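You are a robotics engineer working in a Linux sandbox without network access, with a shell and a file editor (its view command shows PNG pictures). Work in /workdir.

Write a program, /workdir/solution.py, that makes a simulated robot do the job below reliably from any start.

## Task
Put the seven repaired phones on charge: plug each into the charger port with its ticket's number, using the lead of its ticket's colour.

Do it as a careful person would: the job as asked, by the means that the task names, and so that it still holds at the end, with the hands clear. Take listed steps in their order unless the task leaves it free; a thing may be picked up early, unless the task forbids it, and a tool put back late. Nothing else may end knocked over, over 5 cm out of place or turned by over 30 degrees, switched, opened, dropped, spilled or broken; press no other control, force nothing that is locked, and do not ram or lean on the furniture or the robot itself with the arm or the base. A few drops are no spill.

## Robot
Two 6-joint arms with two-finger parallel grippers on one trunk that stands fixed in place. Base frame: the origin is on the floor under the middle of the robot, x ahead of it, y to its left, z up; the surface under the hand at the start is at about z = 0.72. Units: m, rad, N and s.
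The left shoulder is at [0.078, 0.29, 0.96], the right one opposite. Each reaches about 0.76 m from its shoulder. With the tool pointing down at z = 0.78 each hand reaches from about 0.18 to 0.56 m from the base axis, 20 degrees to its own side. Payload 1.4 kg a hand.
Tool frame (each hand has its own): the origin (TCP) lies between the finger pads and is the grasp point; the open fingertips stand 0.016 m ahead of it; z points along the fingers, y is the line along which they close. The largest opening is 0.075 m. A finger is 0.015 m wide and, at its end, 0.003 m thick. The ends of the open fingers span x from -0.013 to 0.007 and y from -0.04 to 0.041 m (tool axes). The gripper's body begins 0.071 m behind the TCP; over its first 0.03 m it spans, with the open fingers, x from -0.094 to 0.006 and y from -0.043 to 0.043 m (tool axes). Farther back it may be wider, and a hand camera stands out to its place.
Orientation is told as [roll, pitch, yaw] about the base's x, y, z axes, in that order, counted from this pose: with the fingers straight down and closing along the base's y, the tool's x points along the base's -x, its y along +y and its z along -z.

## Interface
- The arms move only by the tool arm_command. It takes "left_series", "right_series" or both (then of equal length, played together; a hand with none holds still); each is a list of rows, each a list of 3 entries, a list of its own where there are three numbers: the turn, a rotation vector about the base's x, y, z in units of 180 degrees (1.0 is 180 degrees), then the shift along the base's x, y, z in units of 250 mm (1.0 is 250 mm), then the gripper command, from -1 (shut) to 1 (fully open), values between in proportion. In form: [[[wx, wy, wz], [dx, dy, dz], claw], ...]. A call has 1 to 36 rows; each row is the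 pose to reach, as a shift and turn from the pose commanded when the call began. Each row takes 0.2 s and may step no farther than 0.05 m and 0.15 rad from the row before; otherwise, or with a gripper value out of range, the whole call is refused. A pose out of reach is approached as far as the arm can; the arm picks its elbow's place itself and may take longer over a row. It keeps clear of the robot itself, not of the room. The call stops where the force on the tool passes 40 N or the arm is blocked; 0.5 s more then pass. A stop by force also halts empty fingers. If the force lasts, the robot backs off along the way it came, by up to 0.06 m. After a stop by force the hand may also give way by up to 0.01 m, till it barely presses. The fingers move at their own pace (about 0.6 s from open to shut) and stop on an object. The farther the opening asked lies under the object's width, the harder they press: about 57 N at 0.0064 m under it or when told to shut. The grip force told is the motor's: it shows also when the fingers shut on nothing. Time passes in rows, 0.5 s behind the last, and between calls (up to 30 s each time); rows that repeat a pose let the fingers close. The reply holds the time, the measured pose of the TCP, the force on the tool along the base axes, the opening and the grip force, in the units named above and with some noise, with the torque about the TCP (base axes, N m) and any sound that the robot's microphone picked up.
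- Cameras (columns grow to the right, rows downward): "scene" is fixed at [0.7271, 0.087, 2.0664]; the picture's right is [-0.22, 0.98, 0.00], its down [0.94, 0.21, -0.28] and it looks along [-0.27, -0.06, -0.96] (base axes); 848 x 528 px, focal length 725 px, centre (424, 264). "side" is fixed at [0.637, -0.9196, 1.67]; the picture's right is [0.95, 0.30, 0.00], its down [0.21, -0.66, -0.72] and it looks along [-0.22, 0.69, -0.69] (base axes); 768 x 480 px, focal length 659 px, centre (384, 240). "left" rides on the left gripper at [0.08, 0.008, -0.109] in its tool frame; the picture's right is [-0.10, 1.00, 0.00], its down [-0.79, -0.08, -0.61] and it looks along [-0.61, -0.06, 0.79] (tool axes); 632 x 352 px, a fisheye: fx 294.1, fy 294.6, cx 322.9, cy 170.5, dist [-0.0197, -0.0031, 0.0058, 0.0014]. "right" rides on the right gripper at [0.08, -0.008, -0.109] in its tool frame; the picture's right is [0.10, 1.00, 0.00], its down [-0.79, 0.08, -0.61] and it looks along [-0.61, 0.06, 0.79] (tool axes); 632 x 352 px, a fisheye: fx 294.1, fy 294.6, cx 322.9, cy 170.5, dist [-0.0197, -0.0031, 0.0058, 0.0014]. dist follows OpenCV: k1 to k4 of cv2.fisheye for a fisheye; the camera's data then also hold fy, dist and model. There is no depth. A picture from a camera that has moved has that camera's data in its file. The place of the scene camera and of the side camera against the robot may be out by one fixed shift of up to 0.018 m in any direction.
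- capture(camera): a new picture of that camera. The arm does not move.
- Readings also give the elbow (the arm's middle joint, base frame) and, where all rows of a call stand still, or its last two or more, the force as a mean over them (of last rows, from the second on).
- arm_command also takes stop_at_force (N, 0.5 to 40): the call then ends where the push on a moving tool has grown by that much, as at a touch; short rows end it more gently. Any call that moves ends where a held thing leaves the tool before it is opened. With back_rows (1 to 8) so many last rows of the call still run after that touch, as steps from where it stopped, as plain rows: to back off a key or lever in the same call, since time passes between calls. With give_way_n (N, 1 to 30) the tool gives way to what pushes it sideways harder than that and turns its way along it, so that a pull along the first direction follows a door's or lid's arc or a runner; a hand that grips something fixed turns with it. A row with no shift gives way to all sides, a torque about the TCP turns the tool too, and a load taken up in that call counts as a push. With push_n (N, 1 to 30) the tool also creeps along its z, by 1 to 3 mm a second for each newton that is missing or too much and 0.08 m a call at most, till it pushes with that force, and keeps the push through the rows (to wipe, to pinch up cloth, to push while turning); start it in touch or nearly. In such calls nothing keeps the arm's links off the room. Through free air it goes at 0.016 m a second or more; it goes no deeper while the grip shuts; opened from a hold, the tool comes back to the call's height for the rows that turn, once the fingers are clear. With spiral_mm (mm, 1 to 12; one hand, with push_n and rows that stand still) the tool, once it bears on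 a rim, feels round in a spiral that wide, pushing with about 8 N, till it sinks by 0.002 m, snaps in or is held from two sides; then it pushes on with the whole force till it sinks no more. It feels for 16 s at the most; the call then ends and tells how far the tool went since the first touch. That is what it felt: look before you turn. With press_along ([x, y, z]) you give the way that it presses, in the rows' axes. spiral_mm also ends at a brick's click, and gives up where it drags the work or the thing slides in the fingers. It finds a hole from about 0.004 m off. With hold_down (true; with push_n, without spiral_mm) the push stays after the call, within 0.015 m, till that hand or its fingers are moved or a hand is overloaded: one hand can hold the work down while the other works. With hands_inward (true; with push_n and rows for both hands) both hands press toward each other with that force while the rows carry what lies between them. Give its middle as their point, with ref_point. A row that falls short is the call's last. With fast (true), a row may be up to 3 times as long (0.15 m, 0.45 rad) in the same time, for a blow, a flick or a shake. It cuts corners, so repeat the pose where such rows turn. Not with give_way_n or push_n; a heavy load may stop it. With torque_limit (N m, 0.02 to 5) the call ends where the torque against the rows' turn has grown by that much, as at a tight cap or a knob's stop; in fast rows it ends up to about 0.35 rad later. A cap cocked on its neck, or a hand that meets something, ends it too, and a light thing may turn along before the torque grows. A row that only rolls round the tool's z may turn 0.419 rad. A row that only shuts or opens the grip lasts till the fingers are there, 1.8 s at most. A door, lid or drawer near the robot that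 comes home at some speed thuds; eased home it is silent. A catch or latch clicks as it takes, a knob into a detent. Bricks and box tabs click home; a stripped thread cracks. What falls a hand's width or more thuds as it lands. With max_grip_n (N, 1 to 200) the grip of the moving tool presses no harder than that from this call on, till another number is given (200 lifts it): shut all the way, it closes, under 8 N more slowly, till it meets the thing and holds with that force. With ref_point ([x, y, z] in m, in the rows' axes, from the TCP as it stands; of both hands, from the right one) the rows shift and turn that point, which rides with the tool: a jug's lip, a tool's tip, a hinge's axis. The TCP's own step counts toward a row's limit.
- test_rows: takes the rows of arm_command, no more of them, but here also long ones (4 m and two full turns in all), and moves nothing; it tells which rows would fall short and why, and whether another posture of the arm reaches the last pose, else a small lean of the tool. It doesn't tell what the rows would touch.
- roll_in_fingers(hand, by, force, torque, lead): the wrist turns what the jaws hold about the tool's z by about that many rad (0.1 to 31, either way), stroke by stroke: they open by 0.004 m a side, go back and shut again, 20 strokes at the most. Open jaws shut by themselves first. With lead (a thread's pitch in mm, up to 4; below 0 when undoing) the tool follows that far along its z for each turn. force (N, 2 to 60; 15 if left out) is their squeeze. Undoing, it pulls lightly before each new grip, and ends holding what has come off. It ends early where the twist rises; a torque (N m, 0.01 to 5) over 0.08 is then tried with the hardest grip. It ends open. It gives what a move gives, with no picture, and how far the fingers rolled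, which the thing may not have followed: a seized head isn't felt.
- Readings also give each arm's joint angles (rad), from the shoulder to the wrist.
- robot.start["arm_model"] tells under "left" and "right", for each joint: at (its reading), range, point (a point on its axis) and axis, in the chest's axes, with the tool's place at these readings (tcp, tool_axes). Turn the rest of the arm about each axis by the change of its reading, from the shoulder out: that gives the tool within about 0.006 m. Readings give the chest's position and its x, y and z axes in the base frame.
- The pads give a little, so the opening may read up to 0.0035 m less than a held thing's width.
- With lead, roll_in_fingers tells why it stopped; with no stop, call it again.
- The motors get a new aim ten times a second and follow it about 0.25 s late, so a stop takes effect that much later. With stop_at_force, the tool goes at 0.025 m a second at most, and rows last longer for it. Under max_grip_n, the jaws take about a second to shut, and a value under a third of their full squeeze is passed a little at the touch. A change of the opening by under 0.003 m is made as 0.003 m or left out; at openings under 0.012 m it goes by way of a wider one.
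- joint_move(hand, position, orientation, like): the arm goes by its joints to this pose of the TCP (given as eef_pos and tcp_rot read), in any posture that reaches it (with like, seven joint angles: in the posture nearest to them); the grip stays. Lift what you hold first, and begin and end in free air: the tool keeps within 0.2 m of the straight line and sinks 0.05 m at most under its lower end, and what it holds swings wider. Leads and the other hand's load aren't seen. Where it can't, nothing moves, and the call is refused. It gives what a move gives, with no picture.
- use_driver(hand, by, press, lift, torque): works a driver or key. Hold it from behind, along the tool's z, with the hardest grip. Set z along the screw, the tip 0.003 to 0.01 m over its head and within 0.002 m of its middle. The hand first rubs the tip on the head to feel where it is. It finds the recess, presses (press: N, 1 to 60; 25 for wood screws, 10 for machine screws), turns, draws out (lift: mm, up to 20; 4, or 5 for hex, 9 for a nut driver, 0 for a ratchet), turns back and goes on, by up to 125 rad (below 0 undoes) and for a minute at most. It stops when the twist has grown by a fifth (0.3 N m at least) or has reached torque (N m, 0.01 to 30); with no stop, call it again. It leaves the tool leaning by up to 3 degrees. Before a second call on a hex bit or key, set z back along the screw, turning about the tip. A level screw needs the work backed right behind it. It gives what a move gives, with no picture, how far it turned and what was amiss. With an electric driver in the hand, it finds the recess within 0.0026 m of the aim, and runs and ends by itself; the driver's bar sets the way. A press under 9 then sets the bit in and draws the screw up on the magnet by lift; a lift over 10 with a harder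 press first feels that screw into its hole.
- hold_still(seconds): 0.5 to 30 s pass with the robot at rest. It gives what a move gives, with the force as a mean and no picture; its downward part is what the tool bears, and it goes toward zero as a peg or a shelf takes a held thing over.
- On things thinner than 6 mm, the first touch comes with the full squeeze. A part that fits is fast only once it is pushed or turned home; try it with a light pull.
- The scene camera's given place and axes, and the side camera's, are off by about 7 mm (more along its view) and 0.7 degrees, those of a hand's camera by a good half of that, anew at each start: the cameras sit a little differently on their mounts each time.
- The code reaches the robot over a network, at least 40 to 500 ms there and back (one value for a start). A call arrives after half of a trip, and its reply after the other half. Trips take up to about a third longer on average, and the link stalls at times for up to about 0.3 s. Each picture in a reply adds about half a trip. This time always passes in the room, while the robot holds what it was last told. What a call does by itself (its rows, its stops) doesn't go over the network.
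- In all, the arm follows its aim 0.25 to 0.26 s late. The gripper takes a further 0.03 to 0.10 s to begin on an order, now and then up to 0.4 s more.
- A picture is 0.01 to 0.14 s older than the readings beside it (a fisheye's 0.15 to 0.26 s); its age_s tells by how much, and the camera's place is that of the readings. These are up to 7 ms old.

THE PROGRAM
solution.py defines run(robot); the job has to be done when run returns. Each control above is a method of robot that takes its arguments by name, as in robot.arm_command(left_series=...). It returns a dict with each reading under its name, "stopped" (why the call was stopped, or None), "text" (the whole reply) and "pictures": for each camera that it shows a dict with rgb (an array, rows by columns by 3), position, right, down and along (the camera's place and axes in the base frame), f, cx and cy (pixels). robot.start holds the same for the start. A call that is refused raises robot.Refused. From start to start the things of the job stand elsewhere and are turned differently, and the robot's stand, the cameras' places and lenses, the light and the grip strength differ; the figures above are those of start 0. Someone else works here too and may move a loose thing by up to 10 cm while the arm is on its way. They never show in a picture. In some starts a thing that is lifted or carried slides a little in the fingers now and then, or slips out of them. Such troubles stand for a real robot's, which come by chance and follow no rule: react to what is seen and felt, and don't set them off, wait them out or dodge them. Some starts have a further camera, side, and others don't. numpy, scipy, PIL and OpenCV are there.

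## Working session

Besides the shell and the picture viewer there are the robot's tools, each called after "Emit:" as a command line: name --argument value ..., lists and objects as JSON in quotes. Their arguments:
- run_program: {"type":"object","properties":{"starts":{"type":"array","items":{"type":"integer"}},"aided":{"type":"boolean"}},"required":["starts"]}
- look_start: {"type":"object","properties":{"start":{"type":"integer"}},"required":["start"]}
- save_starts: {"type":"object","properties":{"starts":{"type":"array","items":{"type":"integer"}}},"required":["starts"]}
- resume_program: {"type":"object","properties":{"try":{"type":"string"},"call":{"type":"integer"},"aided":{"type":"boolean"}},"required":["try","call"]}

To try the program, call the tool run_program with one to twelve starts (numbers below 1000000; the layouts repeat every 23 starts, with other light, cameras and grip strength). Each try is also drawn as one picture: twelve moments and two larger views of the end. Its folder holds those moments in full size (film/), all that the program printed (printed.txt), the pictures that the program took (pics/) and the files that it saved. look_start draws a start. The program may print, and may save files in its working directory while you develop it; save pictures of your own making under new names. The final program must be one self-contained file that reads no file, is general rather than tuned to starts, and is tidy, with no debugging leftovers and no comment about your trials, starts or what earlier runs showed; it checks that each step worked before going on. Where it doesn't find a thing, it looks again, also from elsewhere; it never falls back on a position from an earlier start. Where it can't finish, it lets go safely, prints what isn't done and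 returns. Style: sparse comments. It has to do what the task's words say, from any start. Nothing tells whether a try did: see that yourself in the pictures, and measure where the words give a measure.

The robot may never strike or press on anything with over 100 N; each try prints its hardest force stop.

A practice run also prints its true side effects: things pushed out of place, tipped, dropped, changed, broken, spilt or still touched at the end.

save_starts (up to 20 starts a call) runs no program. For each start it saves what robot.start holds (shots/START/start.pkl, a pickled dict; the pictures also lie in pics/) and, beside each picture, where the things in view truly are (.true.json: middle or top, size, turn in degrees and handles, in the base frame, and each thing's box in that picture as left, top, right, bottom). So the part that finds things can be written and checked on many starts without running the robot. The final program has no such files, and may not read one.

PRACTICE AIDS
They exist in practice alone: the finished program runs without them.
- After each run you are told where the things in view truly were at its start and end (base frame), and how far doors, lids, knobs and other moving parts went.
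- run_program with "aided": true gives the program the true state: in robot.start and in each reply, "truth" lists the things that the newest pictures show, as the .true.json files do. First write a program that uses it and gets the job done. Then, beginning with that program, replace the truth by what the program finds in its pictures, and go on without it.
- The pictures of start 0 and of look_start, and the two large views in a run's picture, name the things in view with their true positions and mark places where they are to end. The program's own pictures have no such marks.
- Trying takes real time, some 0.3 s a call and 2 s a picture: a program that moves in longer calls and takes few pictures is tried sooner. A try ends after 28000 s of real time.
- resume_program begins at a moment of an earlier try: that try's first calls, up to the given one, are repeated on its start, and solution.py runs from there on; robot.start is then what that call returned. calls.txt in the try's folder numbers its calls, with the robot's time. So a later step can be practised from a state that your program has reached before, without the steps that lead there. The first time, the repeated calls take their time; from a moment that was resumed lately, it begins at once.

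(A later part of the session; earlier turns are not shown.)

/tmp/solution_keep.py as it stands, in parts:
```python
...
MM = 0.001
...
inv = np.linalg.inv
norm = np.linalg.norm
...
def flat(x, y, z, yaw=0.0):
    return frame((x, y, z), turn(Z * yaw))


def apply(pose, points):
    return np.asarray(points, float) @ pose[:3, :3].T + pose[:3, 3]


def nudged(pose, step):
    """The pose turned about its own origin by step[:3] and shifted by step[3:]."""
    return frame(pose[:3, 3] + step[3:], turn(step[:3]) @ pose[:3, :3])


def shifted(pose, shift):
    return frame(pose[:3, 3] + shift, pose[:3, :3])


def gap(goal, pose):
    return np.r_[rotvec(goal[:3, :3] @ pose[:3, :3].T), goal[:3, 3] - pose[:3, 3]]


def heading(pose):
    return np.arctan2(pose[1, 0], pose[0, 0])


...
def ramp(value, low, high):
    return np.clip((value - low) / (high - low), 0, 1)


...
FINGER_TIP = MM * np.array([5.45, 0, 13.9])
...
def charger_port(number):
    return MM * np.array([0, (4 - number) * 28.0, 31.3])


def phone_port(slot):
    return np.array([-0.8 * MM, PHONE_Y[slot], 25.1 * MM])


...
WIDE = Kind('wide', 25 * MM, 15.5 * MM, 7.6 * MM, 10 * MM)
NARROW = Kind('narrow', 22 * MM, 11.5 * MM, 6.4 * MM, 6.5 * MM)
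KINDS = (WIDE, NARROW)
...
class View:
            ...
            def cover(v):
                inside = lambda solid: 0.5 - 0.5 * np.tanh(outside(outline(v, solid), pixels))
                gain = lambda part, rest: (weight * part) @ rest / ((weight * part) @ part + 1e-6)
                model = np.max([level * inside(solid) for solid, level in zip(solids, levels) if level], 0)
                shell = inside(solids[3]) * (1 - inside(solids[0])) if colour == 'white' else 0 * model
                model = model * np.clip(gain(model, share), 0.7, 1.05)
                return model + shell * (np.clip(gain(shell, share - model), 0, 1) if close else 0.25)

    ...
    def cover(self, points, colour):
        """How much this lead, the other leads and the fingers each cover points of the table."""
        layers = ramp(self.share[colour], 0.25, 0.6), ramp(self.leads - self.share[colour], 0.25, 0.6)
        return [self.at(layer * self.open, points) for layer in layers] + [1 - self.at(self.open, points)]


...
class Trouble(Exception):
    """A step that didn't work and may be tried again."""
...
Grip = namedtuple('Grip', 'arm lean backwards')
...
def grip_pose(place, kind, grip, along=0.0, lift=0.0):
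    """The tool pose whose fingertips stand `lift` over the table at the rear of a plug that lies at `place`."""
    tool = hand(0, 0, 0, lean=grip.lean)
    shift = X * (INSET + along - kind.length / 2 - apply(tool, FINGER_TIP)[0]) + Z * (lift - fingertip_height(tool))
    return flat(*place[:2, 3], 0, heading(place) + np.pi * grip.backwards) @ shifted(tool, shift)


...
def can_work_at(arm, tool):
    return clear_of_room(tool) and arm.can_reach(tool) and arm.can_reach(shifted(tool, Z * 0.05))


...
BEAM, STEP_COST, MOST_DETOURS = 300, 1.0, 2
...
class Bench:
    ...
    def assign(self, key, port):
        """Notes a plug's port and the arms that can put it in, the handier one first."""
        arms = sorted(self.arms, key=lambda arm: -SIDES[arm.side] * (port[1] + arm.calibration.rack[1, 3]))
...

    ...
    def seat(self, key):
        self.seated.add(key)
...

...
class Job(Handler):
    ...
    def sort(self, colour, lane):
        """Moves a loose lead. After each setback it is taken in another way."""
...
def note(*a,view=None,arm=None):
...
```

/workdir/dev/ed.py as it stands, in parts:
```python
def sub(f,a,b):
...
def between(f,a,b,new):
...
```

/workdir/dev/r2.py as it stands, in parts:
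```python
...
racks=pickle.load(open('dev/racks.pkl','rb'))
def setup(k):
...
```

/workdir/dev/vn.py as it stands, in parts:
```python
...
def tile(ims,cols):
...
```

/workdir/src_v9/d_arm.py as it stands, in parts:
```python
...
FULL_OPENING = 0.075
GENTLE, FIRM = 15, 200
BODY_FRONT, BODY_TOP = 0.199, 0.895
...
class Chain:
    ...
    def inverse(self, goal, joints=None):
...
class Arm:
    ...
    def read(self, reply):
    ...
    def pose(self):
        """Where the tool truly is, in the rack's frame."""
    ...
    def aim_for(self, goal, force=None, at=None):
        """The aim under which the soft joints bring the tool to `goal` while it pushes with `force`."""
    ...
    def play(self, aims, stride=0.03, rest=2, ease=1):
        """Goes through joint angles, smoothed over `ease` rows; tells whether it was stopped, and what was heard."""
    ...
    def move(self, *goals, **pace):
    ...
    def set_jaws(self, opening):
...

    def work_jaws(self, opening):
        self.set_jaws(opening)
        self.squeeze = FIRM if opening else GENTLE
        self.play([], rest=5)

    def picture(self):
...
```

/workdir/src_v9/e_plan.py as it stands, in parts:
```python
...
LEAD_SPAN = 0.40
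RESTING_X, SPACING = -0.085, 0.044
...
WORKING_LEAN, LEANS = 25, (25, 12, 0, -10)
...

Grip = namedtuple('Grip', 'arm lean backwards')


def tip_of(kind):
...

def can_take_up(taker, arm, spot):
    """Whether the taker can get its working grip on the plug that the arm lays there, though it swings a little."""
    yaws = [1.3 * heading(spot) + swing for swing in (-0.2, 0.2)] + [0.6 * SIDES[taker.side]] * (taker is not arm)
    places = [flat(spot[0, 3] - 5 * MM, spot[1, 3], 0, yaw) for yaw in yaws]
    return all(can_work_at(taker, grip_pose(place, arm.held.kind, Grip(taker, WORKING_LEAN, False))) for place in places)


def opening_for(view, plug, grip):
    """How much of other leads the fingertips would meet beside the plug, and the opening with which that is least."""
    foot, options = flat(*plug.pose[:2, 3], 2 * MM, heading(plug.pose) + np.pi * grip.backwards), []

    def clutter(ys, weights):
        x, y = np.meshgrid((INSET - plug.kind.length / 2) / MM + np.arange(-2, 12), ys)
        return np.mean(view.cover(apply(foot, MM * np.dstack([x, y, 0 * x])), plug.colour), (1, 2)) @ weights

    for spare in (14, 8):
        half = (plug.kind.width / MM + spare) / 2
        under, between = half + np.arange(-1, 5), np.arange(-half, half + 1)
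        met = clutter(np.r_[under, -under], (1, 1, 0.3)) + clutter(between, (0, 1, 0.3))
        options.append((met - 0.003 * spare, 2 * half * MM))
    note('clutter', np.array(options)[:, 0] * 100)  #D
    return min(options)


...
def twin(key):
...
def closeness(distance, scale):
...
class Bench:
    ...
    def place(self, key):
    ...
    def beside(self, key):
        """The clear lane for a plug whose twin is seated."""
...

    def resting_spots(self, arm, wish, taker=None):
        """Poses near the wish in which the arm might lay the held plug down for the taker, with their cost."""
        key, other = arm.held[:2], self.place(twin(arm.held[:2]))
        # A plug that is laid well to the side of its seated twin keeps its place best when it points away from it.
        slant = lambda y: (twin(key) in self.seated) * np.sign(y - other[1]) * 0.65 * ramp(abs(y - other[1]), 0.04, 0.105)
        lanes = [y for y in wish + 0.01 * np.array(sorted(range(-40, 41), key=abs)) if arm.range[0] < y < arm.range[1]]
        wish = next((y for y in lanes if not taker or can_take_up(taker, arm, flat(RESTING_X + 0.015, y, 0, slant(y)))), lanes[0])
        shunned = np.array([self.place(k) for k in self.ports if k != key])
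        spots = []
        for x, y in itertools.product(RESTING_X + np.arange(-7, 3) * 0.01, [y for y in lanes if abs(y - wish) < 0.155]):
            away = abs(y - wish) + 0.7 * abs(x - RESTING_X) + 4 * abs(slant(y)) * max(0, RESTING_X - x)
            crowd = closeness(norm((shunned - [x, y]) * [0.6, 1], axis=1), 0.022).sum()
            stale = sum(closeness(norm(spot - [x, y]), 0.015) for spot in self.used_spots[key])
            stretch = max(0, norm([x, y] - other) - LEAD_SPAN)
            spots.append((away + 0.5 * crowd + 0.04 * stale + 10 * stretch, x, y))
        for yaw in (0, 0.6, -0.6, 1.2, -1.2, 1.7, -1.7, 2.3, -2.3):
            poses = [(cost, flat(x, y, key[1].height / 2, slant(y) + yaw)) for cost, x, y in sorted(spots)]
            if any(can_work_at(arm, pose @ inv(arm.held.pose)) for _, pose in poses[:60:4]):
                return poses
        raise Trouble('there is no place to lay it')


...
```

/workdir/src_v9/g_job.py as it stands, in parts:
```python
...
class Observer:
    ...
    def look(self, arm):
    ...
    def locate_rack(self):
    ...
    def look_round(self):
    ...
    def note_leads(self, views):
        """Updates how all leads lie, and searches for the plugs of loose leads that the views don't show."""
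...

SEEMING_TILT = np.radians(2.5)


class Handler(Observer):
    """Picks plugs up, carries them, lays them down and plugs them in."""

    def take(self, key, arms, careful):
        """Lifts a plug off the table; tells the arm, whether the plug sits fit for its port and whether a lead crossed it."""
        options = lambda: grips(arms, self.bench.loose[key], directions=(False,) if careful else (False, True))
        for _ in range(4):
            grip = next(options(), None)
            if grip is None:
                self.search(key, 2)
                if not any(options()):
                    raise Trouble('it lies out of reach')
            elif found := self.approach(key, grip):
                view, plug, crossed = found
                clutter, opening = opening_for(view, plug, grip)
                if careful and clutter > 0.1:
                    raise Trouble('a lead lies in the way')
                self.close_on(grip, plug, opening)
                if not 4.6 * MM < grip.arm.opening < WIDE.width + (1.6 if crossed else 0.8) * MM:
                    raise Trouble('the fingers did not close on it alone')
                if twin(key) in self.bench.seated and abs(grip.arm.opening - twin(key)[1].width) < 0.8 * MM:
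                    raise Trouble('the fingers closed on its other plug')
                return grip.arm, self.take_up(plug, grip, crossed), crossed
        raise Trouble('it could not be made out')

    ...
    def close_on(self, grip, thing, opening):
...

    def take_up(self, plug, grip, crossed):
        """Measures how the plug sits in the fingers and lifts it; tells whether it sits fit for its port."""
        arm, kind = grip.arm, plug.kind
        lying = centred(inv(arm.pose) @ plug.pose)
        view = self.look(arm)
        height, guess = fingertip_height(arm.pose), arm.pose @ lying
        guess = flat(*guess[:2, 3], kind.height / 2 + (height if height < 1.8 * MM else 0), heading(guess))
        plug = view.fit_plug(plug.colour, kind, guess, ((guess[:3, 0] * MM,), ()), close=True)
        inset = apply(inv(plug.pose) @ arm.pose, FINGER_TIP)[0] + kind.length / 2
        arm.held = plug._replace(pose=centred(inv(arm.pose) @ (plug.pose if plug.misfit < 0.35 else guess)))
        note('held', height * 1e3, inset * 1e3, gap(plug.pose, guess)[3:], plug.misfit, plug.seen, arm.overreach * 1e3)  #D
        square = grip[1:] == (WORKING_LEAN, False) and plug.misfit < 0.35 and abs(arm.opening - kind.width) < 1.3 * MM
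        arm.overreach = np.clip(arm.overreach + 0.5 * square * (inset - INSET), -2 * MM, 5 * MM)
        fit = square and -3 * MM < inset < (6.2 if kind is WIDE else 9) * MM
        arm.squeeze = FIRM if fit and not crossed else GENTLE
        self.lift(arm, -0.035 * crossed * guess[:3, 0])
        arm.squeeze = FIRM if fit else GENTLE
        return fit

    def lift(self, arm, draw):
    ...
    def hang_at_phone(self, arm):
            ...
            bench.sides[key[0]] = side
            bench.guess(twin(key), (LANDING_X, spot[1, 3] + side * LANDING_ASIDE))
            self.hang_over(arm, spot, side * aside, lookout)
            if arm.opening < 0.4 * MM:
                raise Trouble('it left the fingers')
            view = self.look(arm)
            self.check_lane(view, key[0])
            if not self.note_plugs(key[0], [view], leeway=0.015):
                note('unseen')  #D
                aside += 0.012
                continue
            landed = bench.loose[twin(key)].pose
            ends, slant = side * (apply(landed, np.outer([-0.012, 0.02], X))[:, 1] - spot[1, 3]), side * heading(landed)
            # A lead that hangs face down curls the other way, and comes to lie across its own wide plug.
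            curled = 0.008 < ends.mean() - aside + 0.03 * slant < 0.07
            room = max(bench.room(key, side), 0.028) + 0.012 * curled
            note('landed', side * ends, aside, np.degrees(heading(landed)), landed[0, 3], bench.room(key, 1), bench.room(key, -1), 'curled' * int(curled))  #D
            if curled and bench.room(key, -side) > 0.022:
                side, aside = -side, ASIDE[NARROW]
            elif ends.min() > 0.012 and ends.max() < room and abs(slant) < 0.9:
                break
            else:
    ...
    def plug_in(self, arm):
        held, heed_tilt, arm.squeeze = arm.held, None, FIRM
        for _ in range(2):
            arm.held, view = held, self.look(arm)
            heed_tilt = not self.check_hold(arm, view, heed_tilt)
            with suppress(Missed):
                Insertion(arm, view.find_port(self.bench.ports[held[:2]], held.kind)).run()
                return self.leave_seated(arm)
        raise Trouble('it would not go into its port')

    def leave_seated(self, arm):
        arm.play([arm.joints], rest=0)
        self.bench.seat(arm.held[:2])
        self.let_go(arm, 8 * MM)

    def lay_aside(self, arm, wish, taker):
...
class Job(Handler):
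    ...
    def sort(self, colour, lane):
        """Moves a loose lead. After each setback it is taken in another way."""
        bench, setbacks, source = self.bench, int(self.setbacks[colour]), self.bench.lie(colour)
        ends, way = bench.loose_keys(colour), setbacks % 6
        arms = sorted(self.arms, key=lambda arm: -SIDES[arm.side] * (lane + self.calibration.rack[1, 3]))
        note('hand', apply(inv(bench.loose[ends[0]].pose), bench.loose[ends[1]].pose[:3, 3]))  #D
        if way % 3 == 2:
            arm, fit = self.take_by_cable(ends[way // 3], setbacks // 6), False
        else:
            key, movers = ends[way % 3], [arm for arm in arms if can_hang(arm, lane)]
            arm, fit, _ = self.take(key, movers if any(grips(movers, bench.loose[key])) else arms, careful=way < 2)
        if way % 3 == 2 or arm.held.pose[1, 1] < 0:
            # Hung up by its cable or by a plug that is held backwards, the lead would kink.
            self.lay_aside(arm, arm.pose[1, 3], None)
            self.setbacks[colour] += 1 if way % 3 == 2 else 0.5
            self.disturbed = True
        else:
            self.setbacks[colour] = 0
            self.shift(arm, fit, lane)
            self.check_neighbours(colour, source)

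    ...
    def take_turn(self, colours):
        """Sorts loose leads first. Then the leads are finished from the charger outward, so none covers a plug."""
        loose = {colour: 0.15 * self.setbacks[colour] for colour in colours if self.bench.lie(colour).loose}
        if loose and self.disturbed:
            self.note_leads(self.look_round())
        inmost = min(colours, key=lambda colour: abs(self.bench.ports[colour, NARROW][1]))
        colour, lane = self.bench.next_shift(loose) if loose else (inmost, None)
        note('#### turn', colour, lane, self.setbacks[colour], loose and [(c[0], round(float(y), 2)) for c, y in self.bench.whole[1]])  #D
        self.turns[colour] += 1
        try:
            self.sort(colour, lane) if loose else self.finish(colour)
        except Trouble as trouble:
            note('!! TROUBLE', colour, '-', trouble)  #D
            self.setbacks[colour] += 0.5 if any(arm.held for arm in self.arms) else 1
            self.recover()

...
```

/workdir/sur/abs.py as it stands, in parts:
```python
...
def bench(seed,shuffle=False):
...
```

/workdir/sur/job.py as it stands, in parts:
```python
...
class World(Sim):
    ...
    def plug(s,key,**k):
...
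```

```bash
cd /workdir; cat > /tmp/e.py <<'E'
exec(open('/workdir/dev/ed.py').read())
sub('d_arm.py','GENTLE, FIRM = 15, 200','LIGHT, GENTLE, FIRM = 3, 15, 200')
sub('d_arm.py','''    def work_jaws(self, opening):
        self.set_jaws(opening)
        self.squeeze = FIRM if opening else GENTLE
        self.play([], rest=5)
''','''    def work_jaws(self, opening, squeeze=GENTLE):
        self.set_jaws(opening)
        self.squeeze = FIRM if opening else squeeze
        self.play([], rest=10 if self.squeeze == LIGHT else 5)

    def holds_flat(self, kind):
        return -1.2 * MM < self.opening - kind.width < 0.3 * MM
''')
sub('g_job.py','''SEEMING_TILT = np.radians(2.5)

''','''SEEMING_TILT = np.radians(2.5)


class Caught(Trouble):
    """The lead didn't come free of another one."""

''')
sub('g_job.py','''    """Picks plugs up, carries them, lays them down and plugs them in."""
''','''    """Picks plugs up, carries them, lays them down and plugs them in."""

    def __init__(self, robot):
        super().__init__(robot)
        self.askew = Counter()
''')
sub('g_job.py','''                self.close_on(grip, plug, opening)
                if not 4.6''','''                if not (self.askew[key] % 3 and self.stroke_flat(grip, plug, opening)):
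                    self.close_on(grip, plug, opening)
                if not 4.6''')
sub('g_job.py','''    def take_up(self, plug, grip, crossed):''','''    def stroke_flat(self, grip, plug, opening):
        """Grips a plug that its kinked cable may prop up: lightly and from above, sliding down to the table."""
        arm, tool = grip.arm, grip_pose(plug.pose, plug.kind, grip, -grip.arm.overreach)
        arm.set_jaws(opening)
        above = shifted(tool, Z * (plug.kind.height - 1.5 * MM))
        arm.move(above, stride=0.004)
        arm.move(nudged(above, gap(above, arm.pose) * [0, 0, 0, 1, 1, 1]))
        note('above', gap(arm.pose, above) * 1e3)  #D
        arm.work_jaws(0, LIGHT)
        note('light', arm.opening * 1e3)  #D
        if arm.opening < 4.6 * MM:
            return False
        pushes = ((2, 2), (0, 5), (-2, 8), (-3, 10), (-3, 10), (-3, 10), (-2, 5), (-1, 2))
        arm.play([arm.aim_for(shifted(tool, Z * z * MM), -Z * push, FINGER_TIP) for z, push in pushes])
        note('stroked', gap(arm.pose, tool) * 1e3, arm.opening * 1e3)  #D
        arm.work_jaws(0)
        note('width', arm.opening * 1e3)  #D
        return True

    def take_up(self, plug, grip, crossed):''')
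sub('g_job.py','''plug.misfit < 0.35 and abs(arm.opening - kind.width) < 1.3 * MM
''','''plug.misfit < 0.35 and arm.holds_flat(kind)
''')
sub('g_job.py','''        arm.squeeze = FIRM if fit else GENTLE
        return fit
''','''        fit &= arm.holds_flat(kind)
        arm.squeeze = FIRM if fit else GENTLE
        self.askew[plug[:2]] += not arm.holds_flat(kind)
        return fit
''')
sub('g_job.py','''        for _ in range(2):
            arm.held, view = held, self.look(arm)
''','''        self.askew[held[:2]] += 1
        for _ in range(2):
            arm.held, view = held, self.look(arm)
''')
sub('g_job.py','''        self.bench.seat(arm.held[:2])
''','''        self.bench.seat(arm.held[:2])
        self.askew[arm.held[:2]] = 0
''')
sub('g_job.py','''        for _ in range(4):
            bench.sides[key[0]] = side
''','''        unseen = 0
        for _ in range(4):
            bench.sides[key[0]] = side
''')
sub('g_job.py','''                note('unseen')  #D
                aside += 0.012
''','''                note('unseen')  #D
                unseen, aside = unseen + 1, aside + 0.012
                if unseen == 2 and bench.detours[key[0]] <= MOST_DETOURS:
                    bench.detours[key[0]] += 1
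                    raise Caught('its other end does not come down beside it')
''')
sub('g_job.py','''        if way % 3 == 2 or arm.held.pose[1, 1] < 0:
            # Hung up by its cable or by a plug that is held backwards, the lead would kink.
''','''        if way % 3 == 2 or arm.held.pose[1, 1] < 0 or not arm.holds_flat(arm.held.kind):
            # Hung up by its cable or by a plug that is held backwards or askew, the lead would kink.
''')
sub('g_job.py','''0.5 if any(arm.held for arm in self.arms) else 1''','''0.5 if any(arm.held for arm in self.arms) and not isinstance(trouble, Caught) else 1''')
E
python3 /tmp/e.py; cat > dev/res_main.py <<'E'

START, SEATED, ASKEW, TURNS = 94, [('orange',1),('green',1),('red',1),('blue',1),('yellow',1)], [('white',1)], 2
def run(robot):
    import pickle
    robot.start = pickle.load(open('/workdir/shots/%d/start.pkl' % START, 'rb'))
    job = Job(robot)
    reply = robot.hold_still(seconds=0.5)
    for arm in job.arms:
        arm.read(reply); arm.commanded = arm.reading
    for arm in job.arms:
        arm.play([arm.chain.inverse(shifted(arm.reading, Z * max(0, 0.9 - arm.reading[2, 3])), arm.joints)[0]])
    job.locate_rack()
    b = job.bench
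    for slot, (c, n) in enumerate(zip('green red white purple yellow blue orange'.split(), (1, 3, 2, 5, 4, 7, 6))):
        b.assign((c, WIDE), charger_port(n)); b.assign((c, NARROW), phone_port(slot))
    for c, k in SEATED:
        b.seated.add((c, KINDS[k]))
    for c, k in ASKEW:
        job.askew[c, KINDS[k]] = 1
    job.note_leads(job.look_round())
    for _ in range(TURNS):
        job.take_turn(['white'])
        if ('white', NARROW) in b.seated: break
E
dev/build.sh dev/res_main.py; sed -n '601,606p' runs/030_start94/calls.txt
```

```text
built
601 1625.9 s capture
602 1629.0 s arm_command
603 1629.2 s capture
604 1633.6 s arm_command
605 1633.9 s capture
606 1643.2 s arm_command
```

Emit:
resume_program --try "030_start94" --call 605

```text
start 94: the program ran to its end; ended at 1772 s after 58 calls; force stops 1, the hardest at 40 N; side effects: none; picture: runs/032_start94/film.png
truly, at the start (base frame, m): green lead middle [0.339, 0.097, 0.723]; wide green plug middle [0.447, 0.168, 0.724], turned -68.0 degrees; narrow green plug middle [0.465, 0.123, 0.723], turned -67.0 degrees; red lead middle [0.317, 0.309, 0.722]; wide red plug middle [0.421, 0.385, 0.724], turned -65.0 degrees; narrow red plug middle [0.442, 0.342, 0.723], turned -66.0 degrees; white lead middle [0.352, -0.051, 0.723]; wide white plug middle [0.472, -0.067, 0.724], turned -110.0 degrees; narrow white plug middle [0.472, -0.116, 0.723], turned -111.0 degrees; purple lead middle [0.373, -0.338, 0.722]; wide purple plug middle [0.49, -0.284, 0.724], turned -76.0 degrees; narrow purple plug middle [0.502, -0.331, 0.723], turned -76.0 degrees; yellow lead middle [0.368, -0.213, 0.722]; wide yellow plug middle [0.488, -0.166, 0.724], turned -79.0 degrees; narrow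 yellow plug middle [0.497, -0.214, 0.723], turned -80.0 degrees; blue lead middle [0.323, 0.277, 0.723]
truly, at the end (base frame, m): green lead middle [0.369, 0.396, 0.727]; wide green plug middle [0.446, 0.427, 0.724], turned -103.0 degrees; narrow green plug middle [0.529, 0.39, 0.746], turned -90.0 degrees; red lead middle [0.365, 0.295, 0.727]; wide red plug middle [0.433, 0.33, 0.724], turned -102.0 degrees; narrow red plug middle [0.528, 0.308, 0.746], turned -90.0 degrees; white lead middle [0.388, 0.193, 0.728]; wide white plug middle [0.441, 0.285, 0.724], turned -33.0 degrees; narrow white plug middle [0.527, 0.226, 0.747], turned 90.0 degrees; purple lead middle [0.326, 0.087, 0.722]; wide purple plug middle [0.444, 0.128, 0.724], turned -84.0 degrees; narrow purple plug middle [0.456, 0.094, 0.723], turned -81.0 degrees; yellow lead middle [0.365, -0.17, 0.728]; wide yellow plug middle [0.439, -0.13, 0.724], turned -99.0 degrees; narrow yellow plug middle [0.529, -0.17, 0.746], turned -90.0 degrees; blue lead middle [0.369, -0.261, 0.728]
real 113 s
```

```bash
cd /workdir; ls runs | tail -3; grep -v ' look \| plug ' runs/032_start94/notes.txt | cut -c1-170; python3 dev/vn.py v/a.png 3 4 120 110 runs/032_start94 32n 34n 41n 47n
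```

```text
030_start94
030_start98
032_start94
5 mount left 0.9839 [ 1.83 -0.65 -0.99 -1.36 -4.01  1.21]
5 rack 260 0.9594
7 mount right 0.9194 [-3.58 -0.26  1.63 -4.72  2.12  0.39]
7 rack 256 0.9209
29 #### turn white 0.2606 0 [('w', 0.26)]
29 hand [-37.6  60.5   0.6]mm
29 == pick white narrow left 25 False True
34 close 0.06195 0.09913 0.9981 0 crossed 0
34 clutter [-4.2 -2.4]
36 above [2.89 2.22 2.06 0.73 0.08 0.03]
37 light 12.7
38 stroked [ 1.91 16.2   2.85 -2.91 -0.09 -1.3 ] 11.5
39 width 11.2
40 held -0.9606 1.063 [-2.3  0.   0. ]mm 0.0262 0.8392 1
45 landed [25.3 38.7]mm 0.047 24.78 -0.1238 0.04765 0.03565 
47 hold 0.0108 [0.2 0.  0.4]mm 0.06536 0.7487 [-0.2 -0.  -0.4]mm pitch 3.903 0.03642
47 port [ 0.5 -0.2  0. ]mm 0.9583
48 near [-2.2 -0.5  0.8]mm
49 touch [4.2 0.9 0.3]mm
50 try [4.  0.  1.5]mm [7.3 0.  0.6]mm [ 0.   0.  -0.8]mm
51 push 15 [8.  0.4 0.4]mm
52 push 18 [ 9.9  0.1 -0. ]mm
53 heard: snap
53 STOP left stopped in row 11 (left hand): the arm was blocked; the commanded pose is now the measured one []
53 push 21 [ 9.4  0.  -0.4]mmTraceback (most recent call last):
  File "/workdir/dev/vn.py", line 36, in <module>
    if a.startswith('runs'): V=views_of(a); continue
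                               ~~~~~~~~^^^
  File "/workdir/dev/vn.py", line 7, in views_of
    L={s:lens_of(run,s) for s in SIDES}; out={}
         ~~~~~~~^^^^^^^
  File "/workdir/dev/vn.py", line 5, in lens_of
    j=json.load(open(run+'/pics/000_%s.json'%side)); j['rgb']=np.zeros((352,632,3),np.uint8); return Lens(j)
                ~~~~^^^^^^^^^^^^^^^^^^^^^^^^^^^^^^
FileNotFoundError: [Errno 2] No such file or directory: 'runs/032_start94/pics/000_left.json'
```

View /workdir/v/a.png

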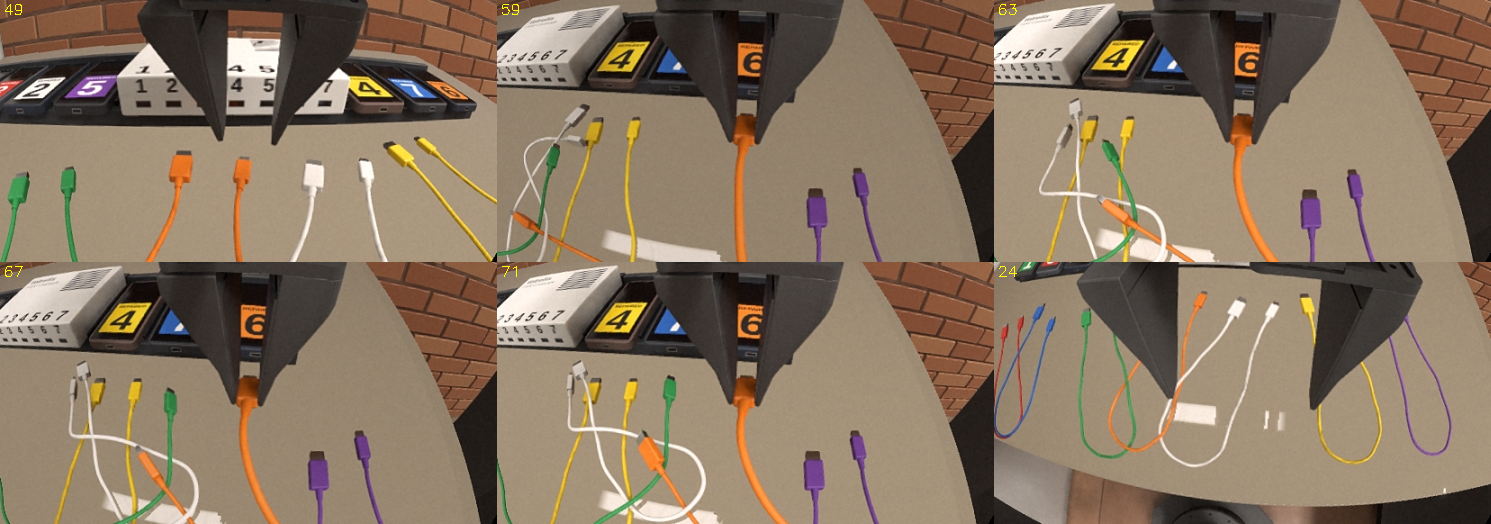

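```bash
cd /workdir; for r in 030_start98 030_start106 029_start75 029_start76 029_start83 029_start87; do echo $r; awk '$2=="put"{p=$0; want=1; next} want && $2=="plug" && $4=="wide" && $3==c {if(fin) print p, "->", $5,$6,$7,$8,$9; want=0} $2=="####"{c=$4; fin=($5=="None")}' runs/$r/notes.txt | cut -c1-100; done; python3 - <<'E'
exec(open('dev/r2.py').read().split("if __name__")[0])
for k in (6,14):
  c,arms=setup(k); print(racks[k])
  for x in (-0.065,-0.085,-0.12):
   for y in np.arange(0.10,0.29,0.03):
    print(x,'%.2f'%y,''.join('#' if can_work_at(arms[1],grip_pose(flat(x,y,0,np.radians(w)),WIDE,Grip(arms[1],25,False))) else '.' for w in range(-90,91,10)),''.join('#' if can_work_at(arms[0],grip_pose(flat(x,y,0,np.radians(w)),WIDE,Grip(arms[0],25,False))) else '.' for w in range(-90,91,10)))
E
```

```text
030_start98
459 put [ -85. -171.]mm 0 -> [ -76.1 -172.4]mm 10.93 0.009773
563 put [-95.  244.3]mm -20.63 -> [-90.8 244.1]mm -41.81 0.02591 0.9981
583 put [-65.  164.3]mm -37.24 -> [-67.2 153. ]mm -55.47 0.03195
600 put [-95.  268.3]mm -6.876 -> [-93.3 264.8]mm -45.4 0.03342 0.9951
620 put [-95.  254.3]mm -14.9 -> [-88.9 249.6]mm -43.48 0.02876 1
641 put [-125.   224.3]mm -32.09 -> [-121.5 219.1]mm -63.24 0.02734 1
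661 put [-105.   234.3]mm -26.36 -> [-100.5 229.9]mm -54.07 0.02476 1
681 put [-135.   204.3]mm -37.24 -> [-132.1 200. ]mm -70.48 0.03161
701 put [-65.  174.3]mm -37.24 -> [-68.6 169.2]mm -48.26 0.06956 0.9983
737 put [-65. 176.]mm -37.24 -> [-71. 172.4]mm -54.64 0.106 1
030_start106
402 put [-85.  174.3]mm -37.24 -> [-83.4 171.3]mm -45.8 0.044 0.9999
438 put [-85. 166.]mm -37.24 -> [-84.2 164.7]mm -57.93 0.08647 0.9989
029_start75
556 put [-135.  190.]mm -44.79 -> [-131.3 188.9]mm -71.86 0.02663 1
576 put [-135.  190.]mm -44.79 -> [-130.1 186.2]mm -72.19 0.03023 0.9989
596 put [-135.  190.]mm -44.79 -> [-131.6 188.6]mm -73.31 0.0297 1
616 put [-65. 160.]mm -44.79 -> [-69.7 148.1]mm -59.34 0.02397 0.9991
660 put [-65. 170.]mm -45.84 -> [-69.8 166.6]mm -52.42 0.1079 0.9989
029_start76
399 put [-95. 150.]mm -30.48 -> [-89.9 143.6]mm -47.13 0.06246 0.9963
439 put [-85.  246.5]mm 0 -> [-84.3 247.7]mm -10.65 0.04616 0.998
460 put [-125.  150.]mm -30.48 -> [-118.8 146.3]mm -61.3 0.05597 1
497 put [ -85.  -276.3]mm 0 -> [ -82.4 -278.7]mm -0.1061 0.01219
533 put [-135.  100.]mm -45.84 -> [-133. 99.6]mm -77.17 0.04094 0.9958
553 put [-135.  100.]mm -45.84 -> [-131.6 103.6]mm -73.97 0.03709 1
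573 put [-85. 150.]mm -45.84 -> [-80. 145.4]mm -58.8 0.0356 0.9974
601 put [-135.  110.]mm -45.84 -> [-131.3 111.7]mm -72.87 0.04035 1
621 put [-85.  30.]mm -45.84 -> [-82.1 36.5]mm -66.09 0.04504 1
029_start83
409 put [-65. 160.]mm -45.84 -> [-67.5 148.6]mm -57.39 0.03259 1
474 put [-85.  334.1]mm 0 -> [-56. 300.9]mm -34.47 0.08606 1
494 put [-75.  364.3]mm 0 -> [-71.3 364.8]mm -4.379 0.01238 0.9889
511 put [-135.  100.]mm -45.84 -> [-135.3 102.6]mm -79.88 0.03259 1
532 put [-125.   207.3]mm -45.73 -> [-123.5 204.9]mm -77.1 0.02918 1
552 put [-135.  110.]mm -45.84 -> [-136.7 110.8]mm -81.74 0.03843 0.9984
572 put [-65. 170.]mm -45.84 -> [-68. 169.3]mm -54.44 0.07479 0.9978
608 put [-65. 170.]mm -45.84 -> [-68.8 165.4]mm -54.66 0.1111 1
029_start87
416 put [-85. 190.]mm -27.61 -> [-83.2 189.6]mm -39.67 0.04141 0.9908
[ 0.535 -0.161 -0.    -0.006]
-0.065 0.10 ..################# #############......
-0.065 0.13 ..################# ###############....
-0.065 0.16 ...################ ################...
-0.065 0.19 ....############### #################..
-0.065 0.22 ......############# #################..
-0.065 0.25 ........########### ##################.
-0.065 0.28 ..........########. ##################.
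-0.085 0.10 ..################# ##############.....
-0.085 0.13 ..################# ################...
-0.085 0.16 ..################# #################..
-0.085 0.19 ...################ #################..
-0.085 0.22 .....############## #################..
-0.085 0.25 .......############ ##################.
-0.085 0.28 .........########## ##################.
-0.12 0.10 ..################# ###############....
-0.12 0.13 ..################# ################...
-0.12 0.16 ...################ ################...
-0.12 0.19 ...################ #################..
-0.12 0.22 ....############### #################..
-0.12 0.25 .....############## #################..
-0.12 0.28 .......############ ##################.
[ 0.555 -0.16   0.003  0.013]
-0.065 0.10 .################## ############.......
-0.065 0.13 ..################# #############......
-0.065 0.16 ....############### ###############....
-0.065 0.19 .....############## ################...
-0.065 0.22 .......############ #################..
-0.065 0.25 .........#########. ##################.
-0.065 0.28 ............####... ##################.
-0.085 0.10 ..################# #############......
-0.085 0.13 ..################# ##############.....
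-0.085 0.16 ...################ ################...
-0.085 0.19 ....############### #################..
-0.085 0.22 ......############# #################..
-0.085 0.25 ........########### ##################.
-0.085 0.28 ..........########. ##################.
-0.12 0.10 ..################# ##############.....
-0.12 0.13 ..################# ################...
-0.12 0.16 ..################# ################...
-0.12 0.19 ...################ #################..
-0.12 0.22 ....############### #################..
-0.12 0.25 ......############# #################..
-0.12 0.28 ........########### ##################.
```

```bash
cd /workdir; cat dev/t30.py; python3 dev/top.py v/a.png 3 0.05 0.45 runs/030_start98 562 582 590 599 700 708
```

```text
exec(open('dev/r2.py').read().split("if __name__")[0])
exec(open('/workdir/dev/vn.py').read().split("if __name__")[0].replace("exec(open('/workdir/dev/load.py').read())",""))
exec('def warp'+open('dev/top.py').read().split('def warp')[1].split('if __name__')[0])
ims=[]
T=[('green',1),('red',3),('white',2),('purple',5),('yellow',4),('blue',7),('orange',6)]
for run,lay,calls,col in (('029_start83',14,409,'red'),('029_start83',14,608,'green'),('029_start75',6,556,'red'),('029_start76',7,533,'red'),('029_start87',18,416,'red'),('029_start72',3,457,'purple')):
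    V=views_of('runs/'+run); c,arms=setup(lay); b=Bench(arms)
    rs=[V[k] for k in sorted(V) if k<=calls and V[k]['held']][-2:]; c.state[:4]=[*rs[0]['rack'][:2,3],0,heading(rs[0]['rack'])]
    for k,(cc,n) in enumerate(T): b.assign((cc,WIDE),charger_port(n)); b.assign((cc,NARROW),phone_port(k)); b.seated|={(cc,WIDE),(cc,NARROW)}
    key=(col,WIDE); b.guess(key,(-0.1,0.3))
    arm=arms[rs[0]['side']=='right']; h=rs[0]['held']; arm.held=Plug(col,WIDE,h[2],0,0)
    t=time.time(); taker=b.inserters[key][0]; spots=b.resting_spots(arm,b.beside(key),taker); views=[view_of(r) for r in rs]
    s0=clearest(spots,arm,taker); s=clearest(spots,arm,taker,views); print(run,[r['call'] for r in rs],col,arm.side,taker.side,s0[:2,3],s[:2,3],np.degrees(heading(s)),can_take_up(taker,arm,s),'%.1fs'%(time.time()-t))
    im=warp(rs[1],0.0,0.34,x1=-0.22); P=lambda p:np.c_[(0.34-p[:,1])/.0007,-p[:,0]/.0007].astype(np.int32)
    for so in plug_solids(WIDE): cv2.polylines(im,[cv2.convexHull(P(apply(s,so)))],True,(0,255,255),1)
    ims.append(im)
    descent(arm,s,0.047)
cv2.imwrite('v/a.png',tile(ims,3))
```

View /workdir/v/a.png

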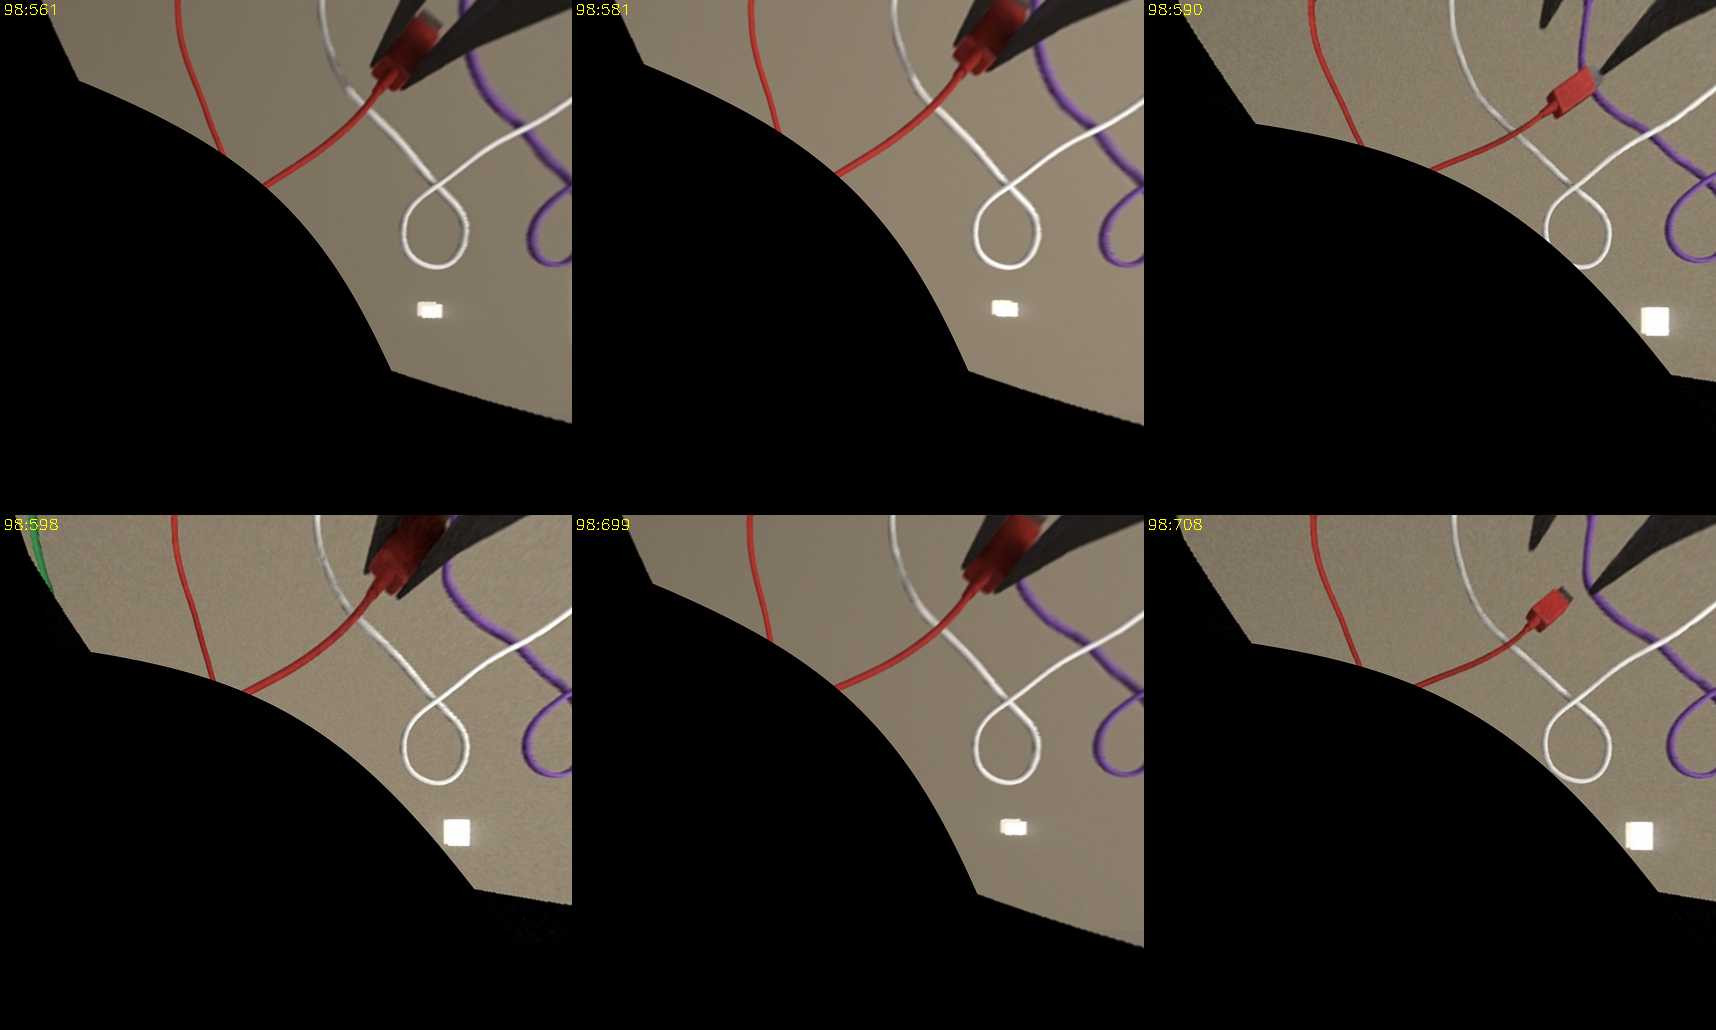

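```bash
cd /workdir; cat > /tmp/e.py <<'E'
exec(open('/workdir/dev/ed.py').read())
between('e_plan.py','def can_take_up(','def opening_for','''def can_take_up(taker, kind, spot):
    """Whether the taker can get its working grip on a plug that is laid on the spot, however it swings."""
    yaws = 1.3 * heading(spot.pose) - 0.2, 1.3 * heading(spot.pose) + 0.2, spot.swing
    places = [flat(*spot.pose[:2, 3] - (2 * MM, 0), 0, yaw) for yaw in yaws]
    return all(can_work_at(taker, grip_pose(place, kind, Grip(taker, WORKING_LEAN, False))) for place in places)


''')
sub('e_plan.py',"Grip = namedtuple('Grip', 'arm lean backwards')\n","Grip = namedtuple('Grip', 'arm lean backwards')\nSpot = namedtuple('Spot', 'cost pose swing')\n")
between('e_plan.py','    def resting_spots(','\x00' if 0 else None,'''    def spot(self, key, x, y):
        """Beside its seated twin a plug is laid pointing away from it, and swings on that way when it is let go."""
        offset = (y - self.place(twin(key))[1]) * (twin(key) in self.seated)
        slant = 0.65 * ramp(abs(offset), 0.04, 0.105)
        swing = (0.88 + 10 * max(0, -0.095 - x)) * ramp(abs(offset), 0.035, 0.06)
        return Spot(4 * slant * max(0, RESTING_X - x), flat(x, y, key[1].height / 2, np.sign(offset) * slant), np.sign(offset) * swing)

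    def resting_spots(self, arm, wish, taker=None):
        """Spots near the wish on which the arm might lay the held plug down for the taker."""
        key, spots = arm.held[:2], []
        lanes = [y for y in wish + 0.01 * np.array(sorted(range(-40, 41), key=abs)) if arm.range[0] < y < arm.range[1]]
        wish = next((y for y in lanes if not taker or can_take_up(taker, key[1], self.spot(key, RESTING_X + 0.015, y))), lanes[0])
        shunned = np.array([self.place(k) for k in self.ports if k != key])
        for x, y in itertools.product(RESTING_X + np.arange(-7, 3) * 0.01, [y for y in lanes if abs(y - wish) < 0.155]):
            away = abs(y - wish) + 0.7 * abs(x - RESTING_X)
            crowd = closeness(norm((shunned - [x, y]) * [0.6, 1], axis=1), 0.022).sum()
            stale = sum(closeness(norm(used - [x, y]), 0.015) for used in self.used_spots[key])
            stretch = max(0, norm([x, y] - self.place(twin(key))) - LEAD_SPAN)
            spot = self.spot(key, x, y)
            spots.append(spot._replace(cost=spot.cost + away + 0.5 * crowd + 0.04 * stale + 10 * stretch))
        spots.sort(key=lambda spot: spot.cost)
        for yaw in (0, 0.6, -0.6, 1.2, -1.2, 1.7, -1.7, 2.3, -2.3):
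            turned = [spot._replace(pose=spot.pose @ flat(0, 0, 0, yaw)) for spot in spots]
            if any(can_work_at(arm, spot.pose @ inv(arm.held.pose)) for spot in turned[:60:4]):
                return turned
        raise Trouble('there is no place to lay it')


def clearest(spots, arm, taker, views=()):
    """The pose of the best spot that the arm can reach. The held lead hides each point from one of the views at most."""
    held, cost, best = arm.held, np.array([spot.cost for spot in spots]), (np.inf, None)
    if views:
        patch = np.mgrid[-30:39:2, -24:25:2, 2:10:7].reshape(3, -1, 2).T * MM
        weight = closeness(norm((patch[0, :, :2] - (4 * MM, 0)) / (30, 19), axis=1), MM)
        patches = np.array([apply(flat(*spot.pose[:2, 3], 0, heading(spot.pose)), patch) for spot in spots])
        own, others, hidden = np.swapaxes([view.cover(patches, held.colour) for view in views], 0, 1)
        cost += 1.3 * np.average(others.max((0, 2)) + (own + 0.3 * hidden)[:, :, 0].min(0), 1, weight)
    for k in cost.argsort():
        if cost[k] < best[0] and can_work_at(arm, spots[k].pose @ inv(held.pose)):
            penalty = 0 if can_take_up(taker or arm, held.kind, spots[k]) else 0.2
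            best = min(best, (cost[k] + penalty, spots[k].pose), key=lambda option: option[0])
    if best[1] is None:
        raise Trouble('there is no place to lay it')
    return best[1]
''')
s=open('/workdir/dev/t30.py').read()
s=s.replace("(('029_start83',14,409,'red'),","(('030_start98',6,562,'red'),('030_start98',6,582,'red'),('030_start98',6,599,'red'),('030_start98',6,736,'green'),('030_start106',14,402,'red'),('030_start106',14,438,'green'),('029_start83',14,409,'red'),").replace("can_take_up(taker,arm,s),","can_take_up(taker,WIDE,b.spot(key,*s[:2,3])),").replace("tile(ims,3)","cv2.resize(tile(ims,4),None,fx=.7,fy=.7,interpolation=cv2.INTER_AREA)")
open('/workdir/dev/t30.py','w').write(s)
E
python3 /tmp/e.py; python3 dev/t30.py
```

```text
030_start98 [542, 561] red right right [-0.085  0.184] [-0.095  0.284] 0.0 True 0.7s
030_start98 [563, 581] red left right [-0.085  0.184] [-0.065  0.174] -37.242256683503506 True 0.6s
030_start98 [583, 598] red left right [-0.085  0.184] [-0.095  0.284] 0.0 True 0.6s
030_start98 [716, 735] green right right [-0.085  0.176] [-0.065  0.176] -37.242256683503506 True 0.4s
030_start106 [400, 402] red left right [-0.085  0.164] [-0.085  0.174] -37.242256683503506 True 0.5s
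030_start106 [436, 438] green left right [-0.085  0.166] [-0.085  0.166] -37.242256683503506 True 0.5s
029_start83 [407, 409] red left right [-0.085  0.164] [-0.075  0.164] -37.242256683503506 True 0.5s
029_start83 [606, 608] green left right [-0.085  0.166] [-0.075  0.166] -37.242256683503506 True 0.5s
029_start75 [554, 556] red left right [-0.085  0.184] [-0.065  0.164] -37.242256683503506 True 0.6s
029_start76 [531, 533] red left right [-0.085  0.144] [-0.085  0.024] -37.242256683503506 True 0.6s
029_start87 [414, 416] red left right [-0.085  0.294] [-0.075  0.294] 0.0 True 0.5s
029_start72 [455, 457] purple right right [-0.085  0.201] [-0.085  0.191] 0.0 True 0.4s
```

View /workdir/v/a.png

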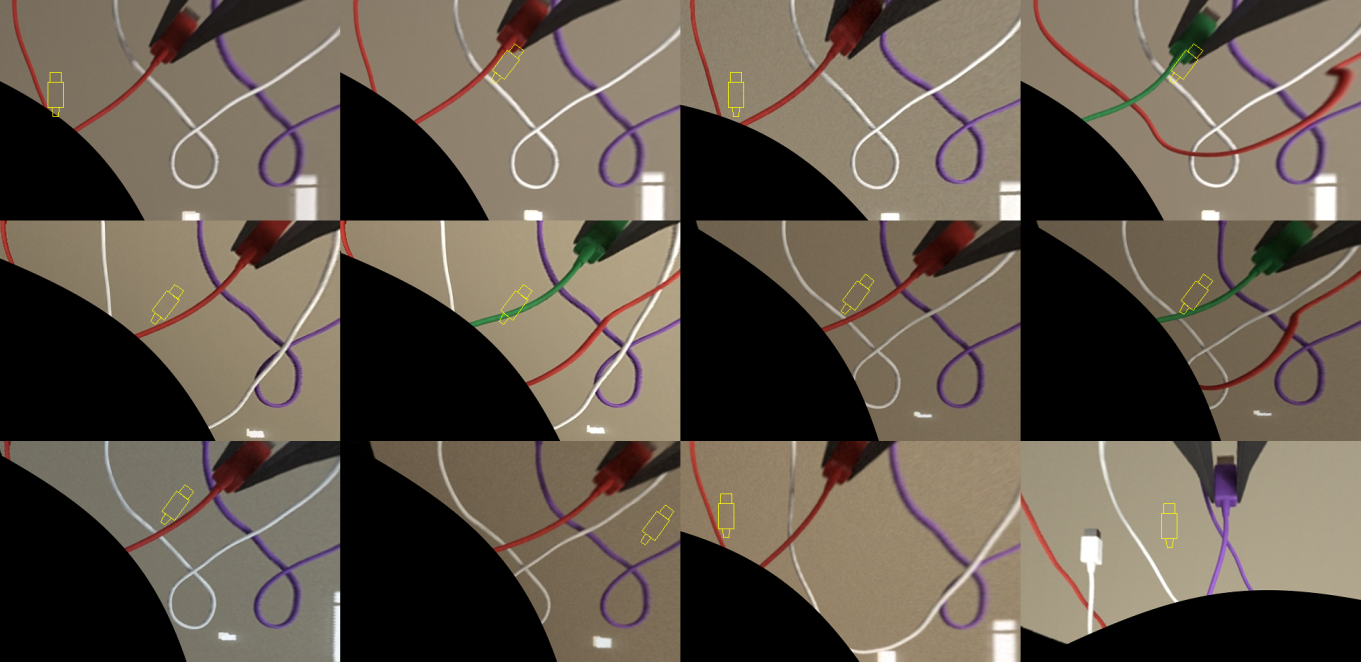

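```bash
cd /workdir; cat > /tmp/e.py <<'E'
exec(open('/workdir/dev/ed.py').read())
between('e_plan.py','    def spot(','    def resting_spots','''    def spot(self, key, x, y):
        """Far from its seated twin a plug is laid pointing away from it, and swings on that way when it is let go."""
        if twin(key) not in self.seated:
            return Spot(0.0, flat(x, y, key[1].height / 2), 0.0)
        apart, displaced = y - self.place(twin(key))[1], y - self.beside(key)
        slant = np.sign(apart) * 0.65 * ramp(abs(apart), 0.04, 0.105)
        swing = np.sign(displaced) * (0.88 + 10 * max(0, -0.095 - x)) * ramp(abs(displaced), 0.02, 0.08)
        return Spot(4 * abs(slant) * max(0, RESTING_X - x), flat(x, y, key[1].height / 2, slant), swing)

''')
E
python3 /tmp/e.py; python3 dev/t30.py; dev/build.sh && python3 dev/lint.py
```

```text
030_start98 [542, 561] red right right [-0.085  0.184] [-0.115  0.214] -37.242256683503506 True 0.8s
030_start98 [563, 581] red left right [-0.085  0.184] [-0.065  0.174] -37.242256683503506 True 0.6s
030_start98 [583, 598] red left right [-0.085  0.184] [-0.065  0.174] -37.242256683503506 True 0.7s
030_start98 [716, 735] green right right [-0.085  0.176] [-0.065  0.176] -37.242256683503506 True 0.4s
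030_start106 [400, 402] red left right [-0.085  0.164] [-0.085  0.174] -37.242256683503506 True 0.5s
030_start106 [436, 438] green left right [-0.085  0.166] [-0.085  0.166] -37.242256683503506 True 0.5s
029_start83 [407, 409] red left right [-0.085  0.164] [-0.075  0.164] -37.242256683503506 True 0.6s
029_start83 [606, 608] green left right [-0.085  0.166] [-0.075  0.166] -37.242256683503506 True 0.5s
029_start75 [554, 556] red left right [-0.085  0.184] [-0.065  0.164] -37.242256683503506 True 0.6s
029_start76 [531, 533] red left right [-0.085  0.144] [-0.085  0.024] -37.242256683503506 True 0.5s
029_start87 [414, 416] red left right [-0.085  0.254] [-0.095  0.264] -9.167324722093198 True 0.5s
029_start72 [455, 457] purple right right [-0.085  0.201] [-0.085  0.191] 0.0 True 0.4s
built
unused: []
unused defs: ['__getattr__']
```

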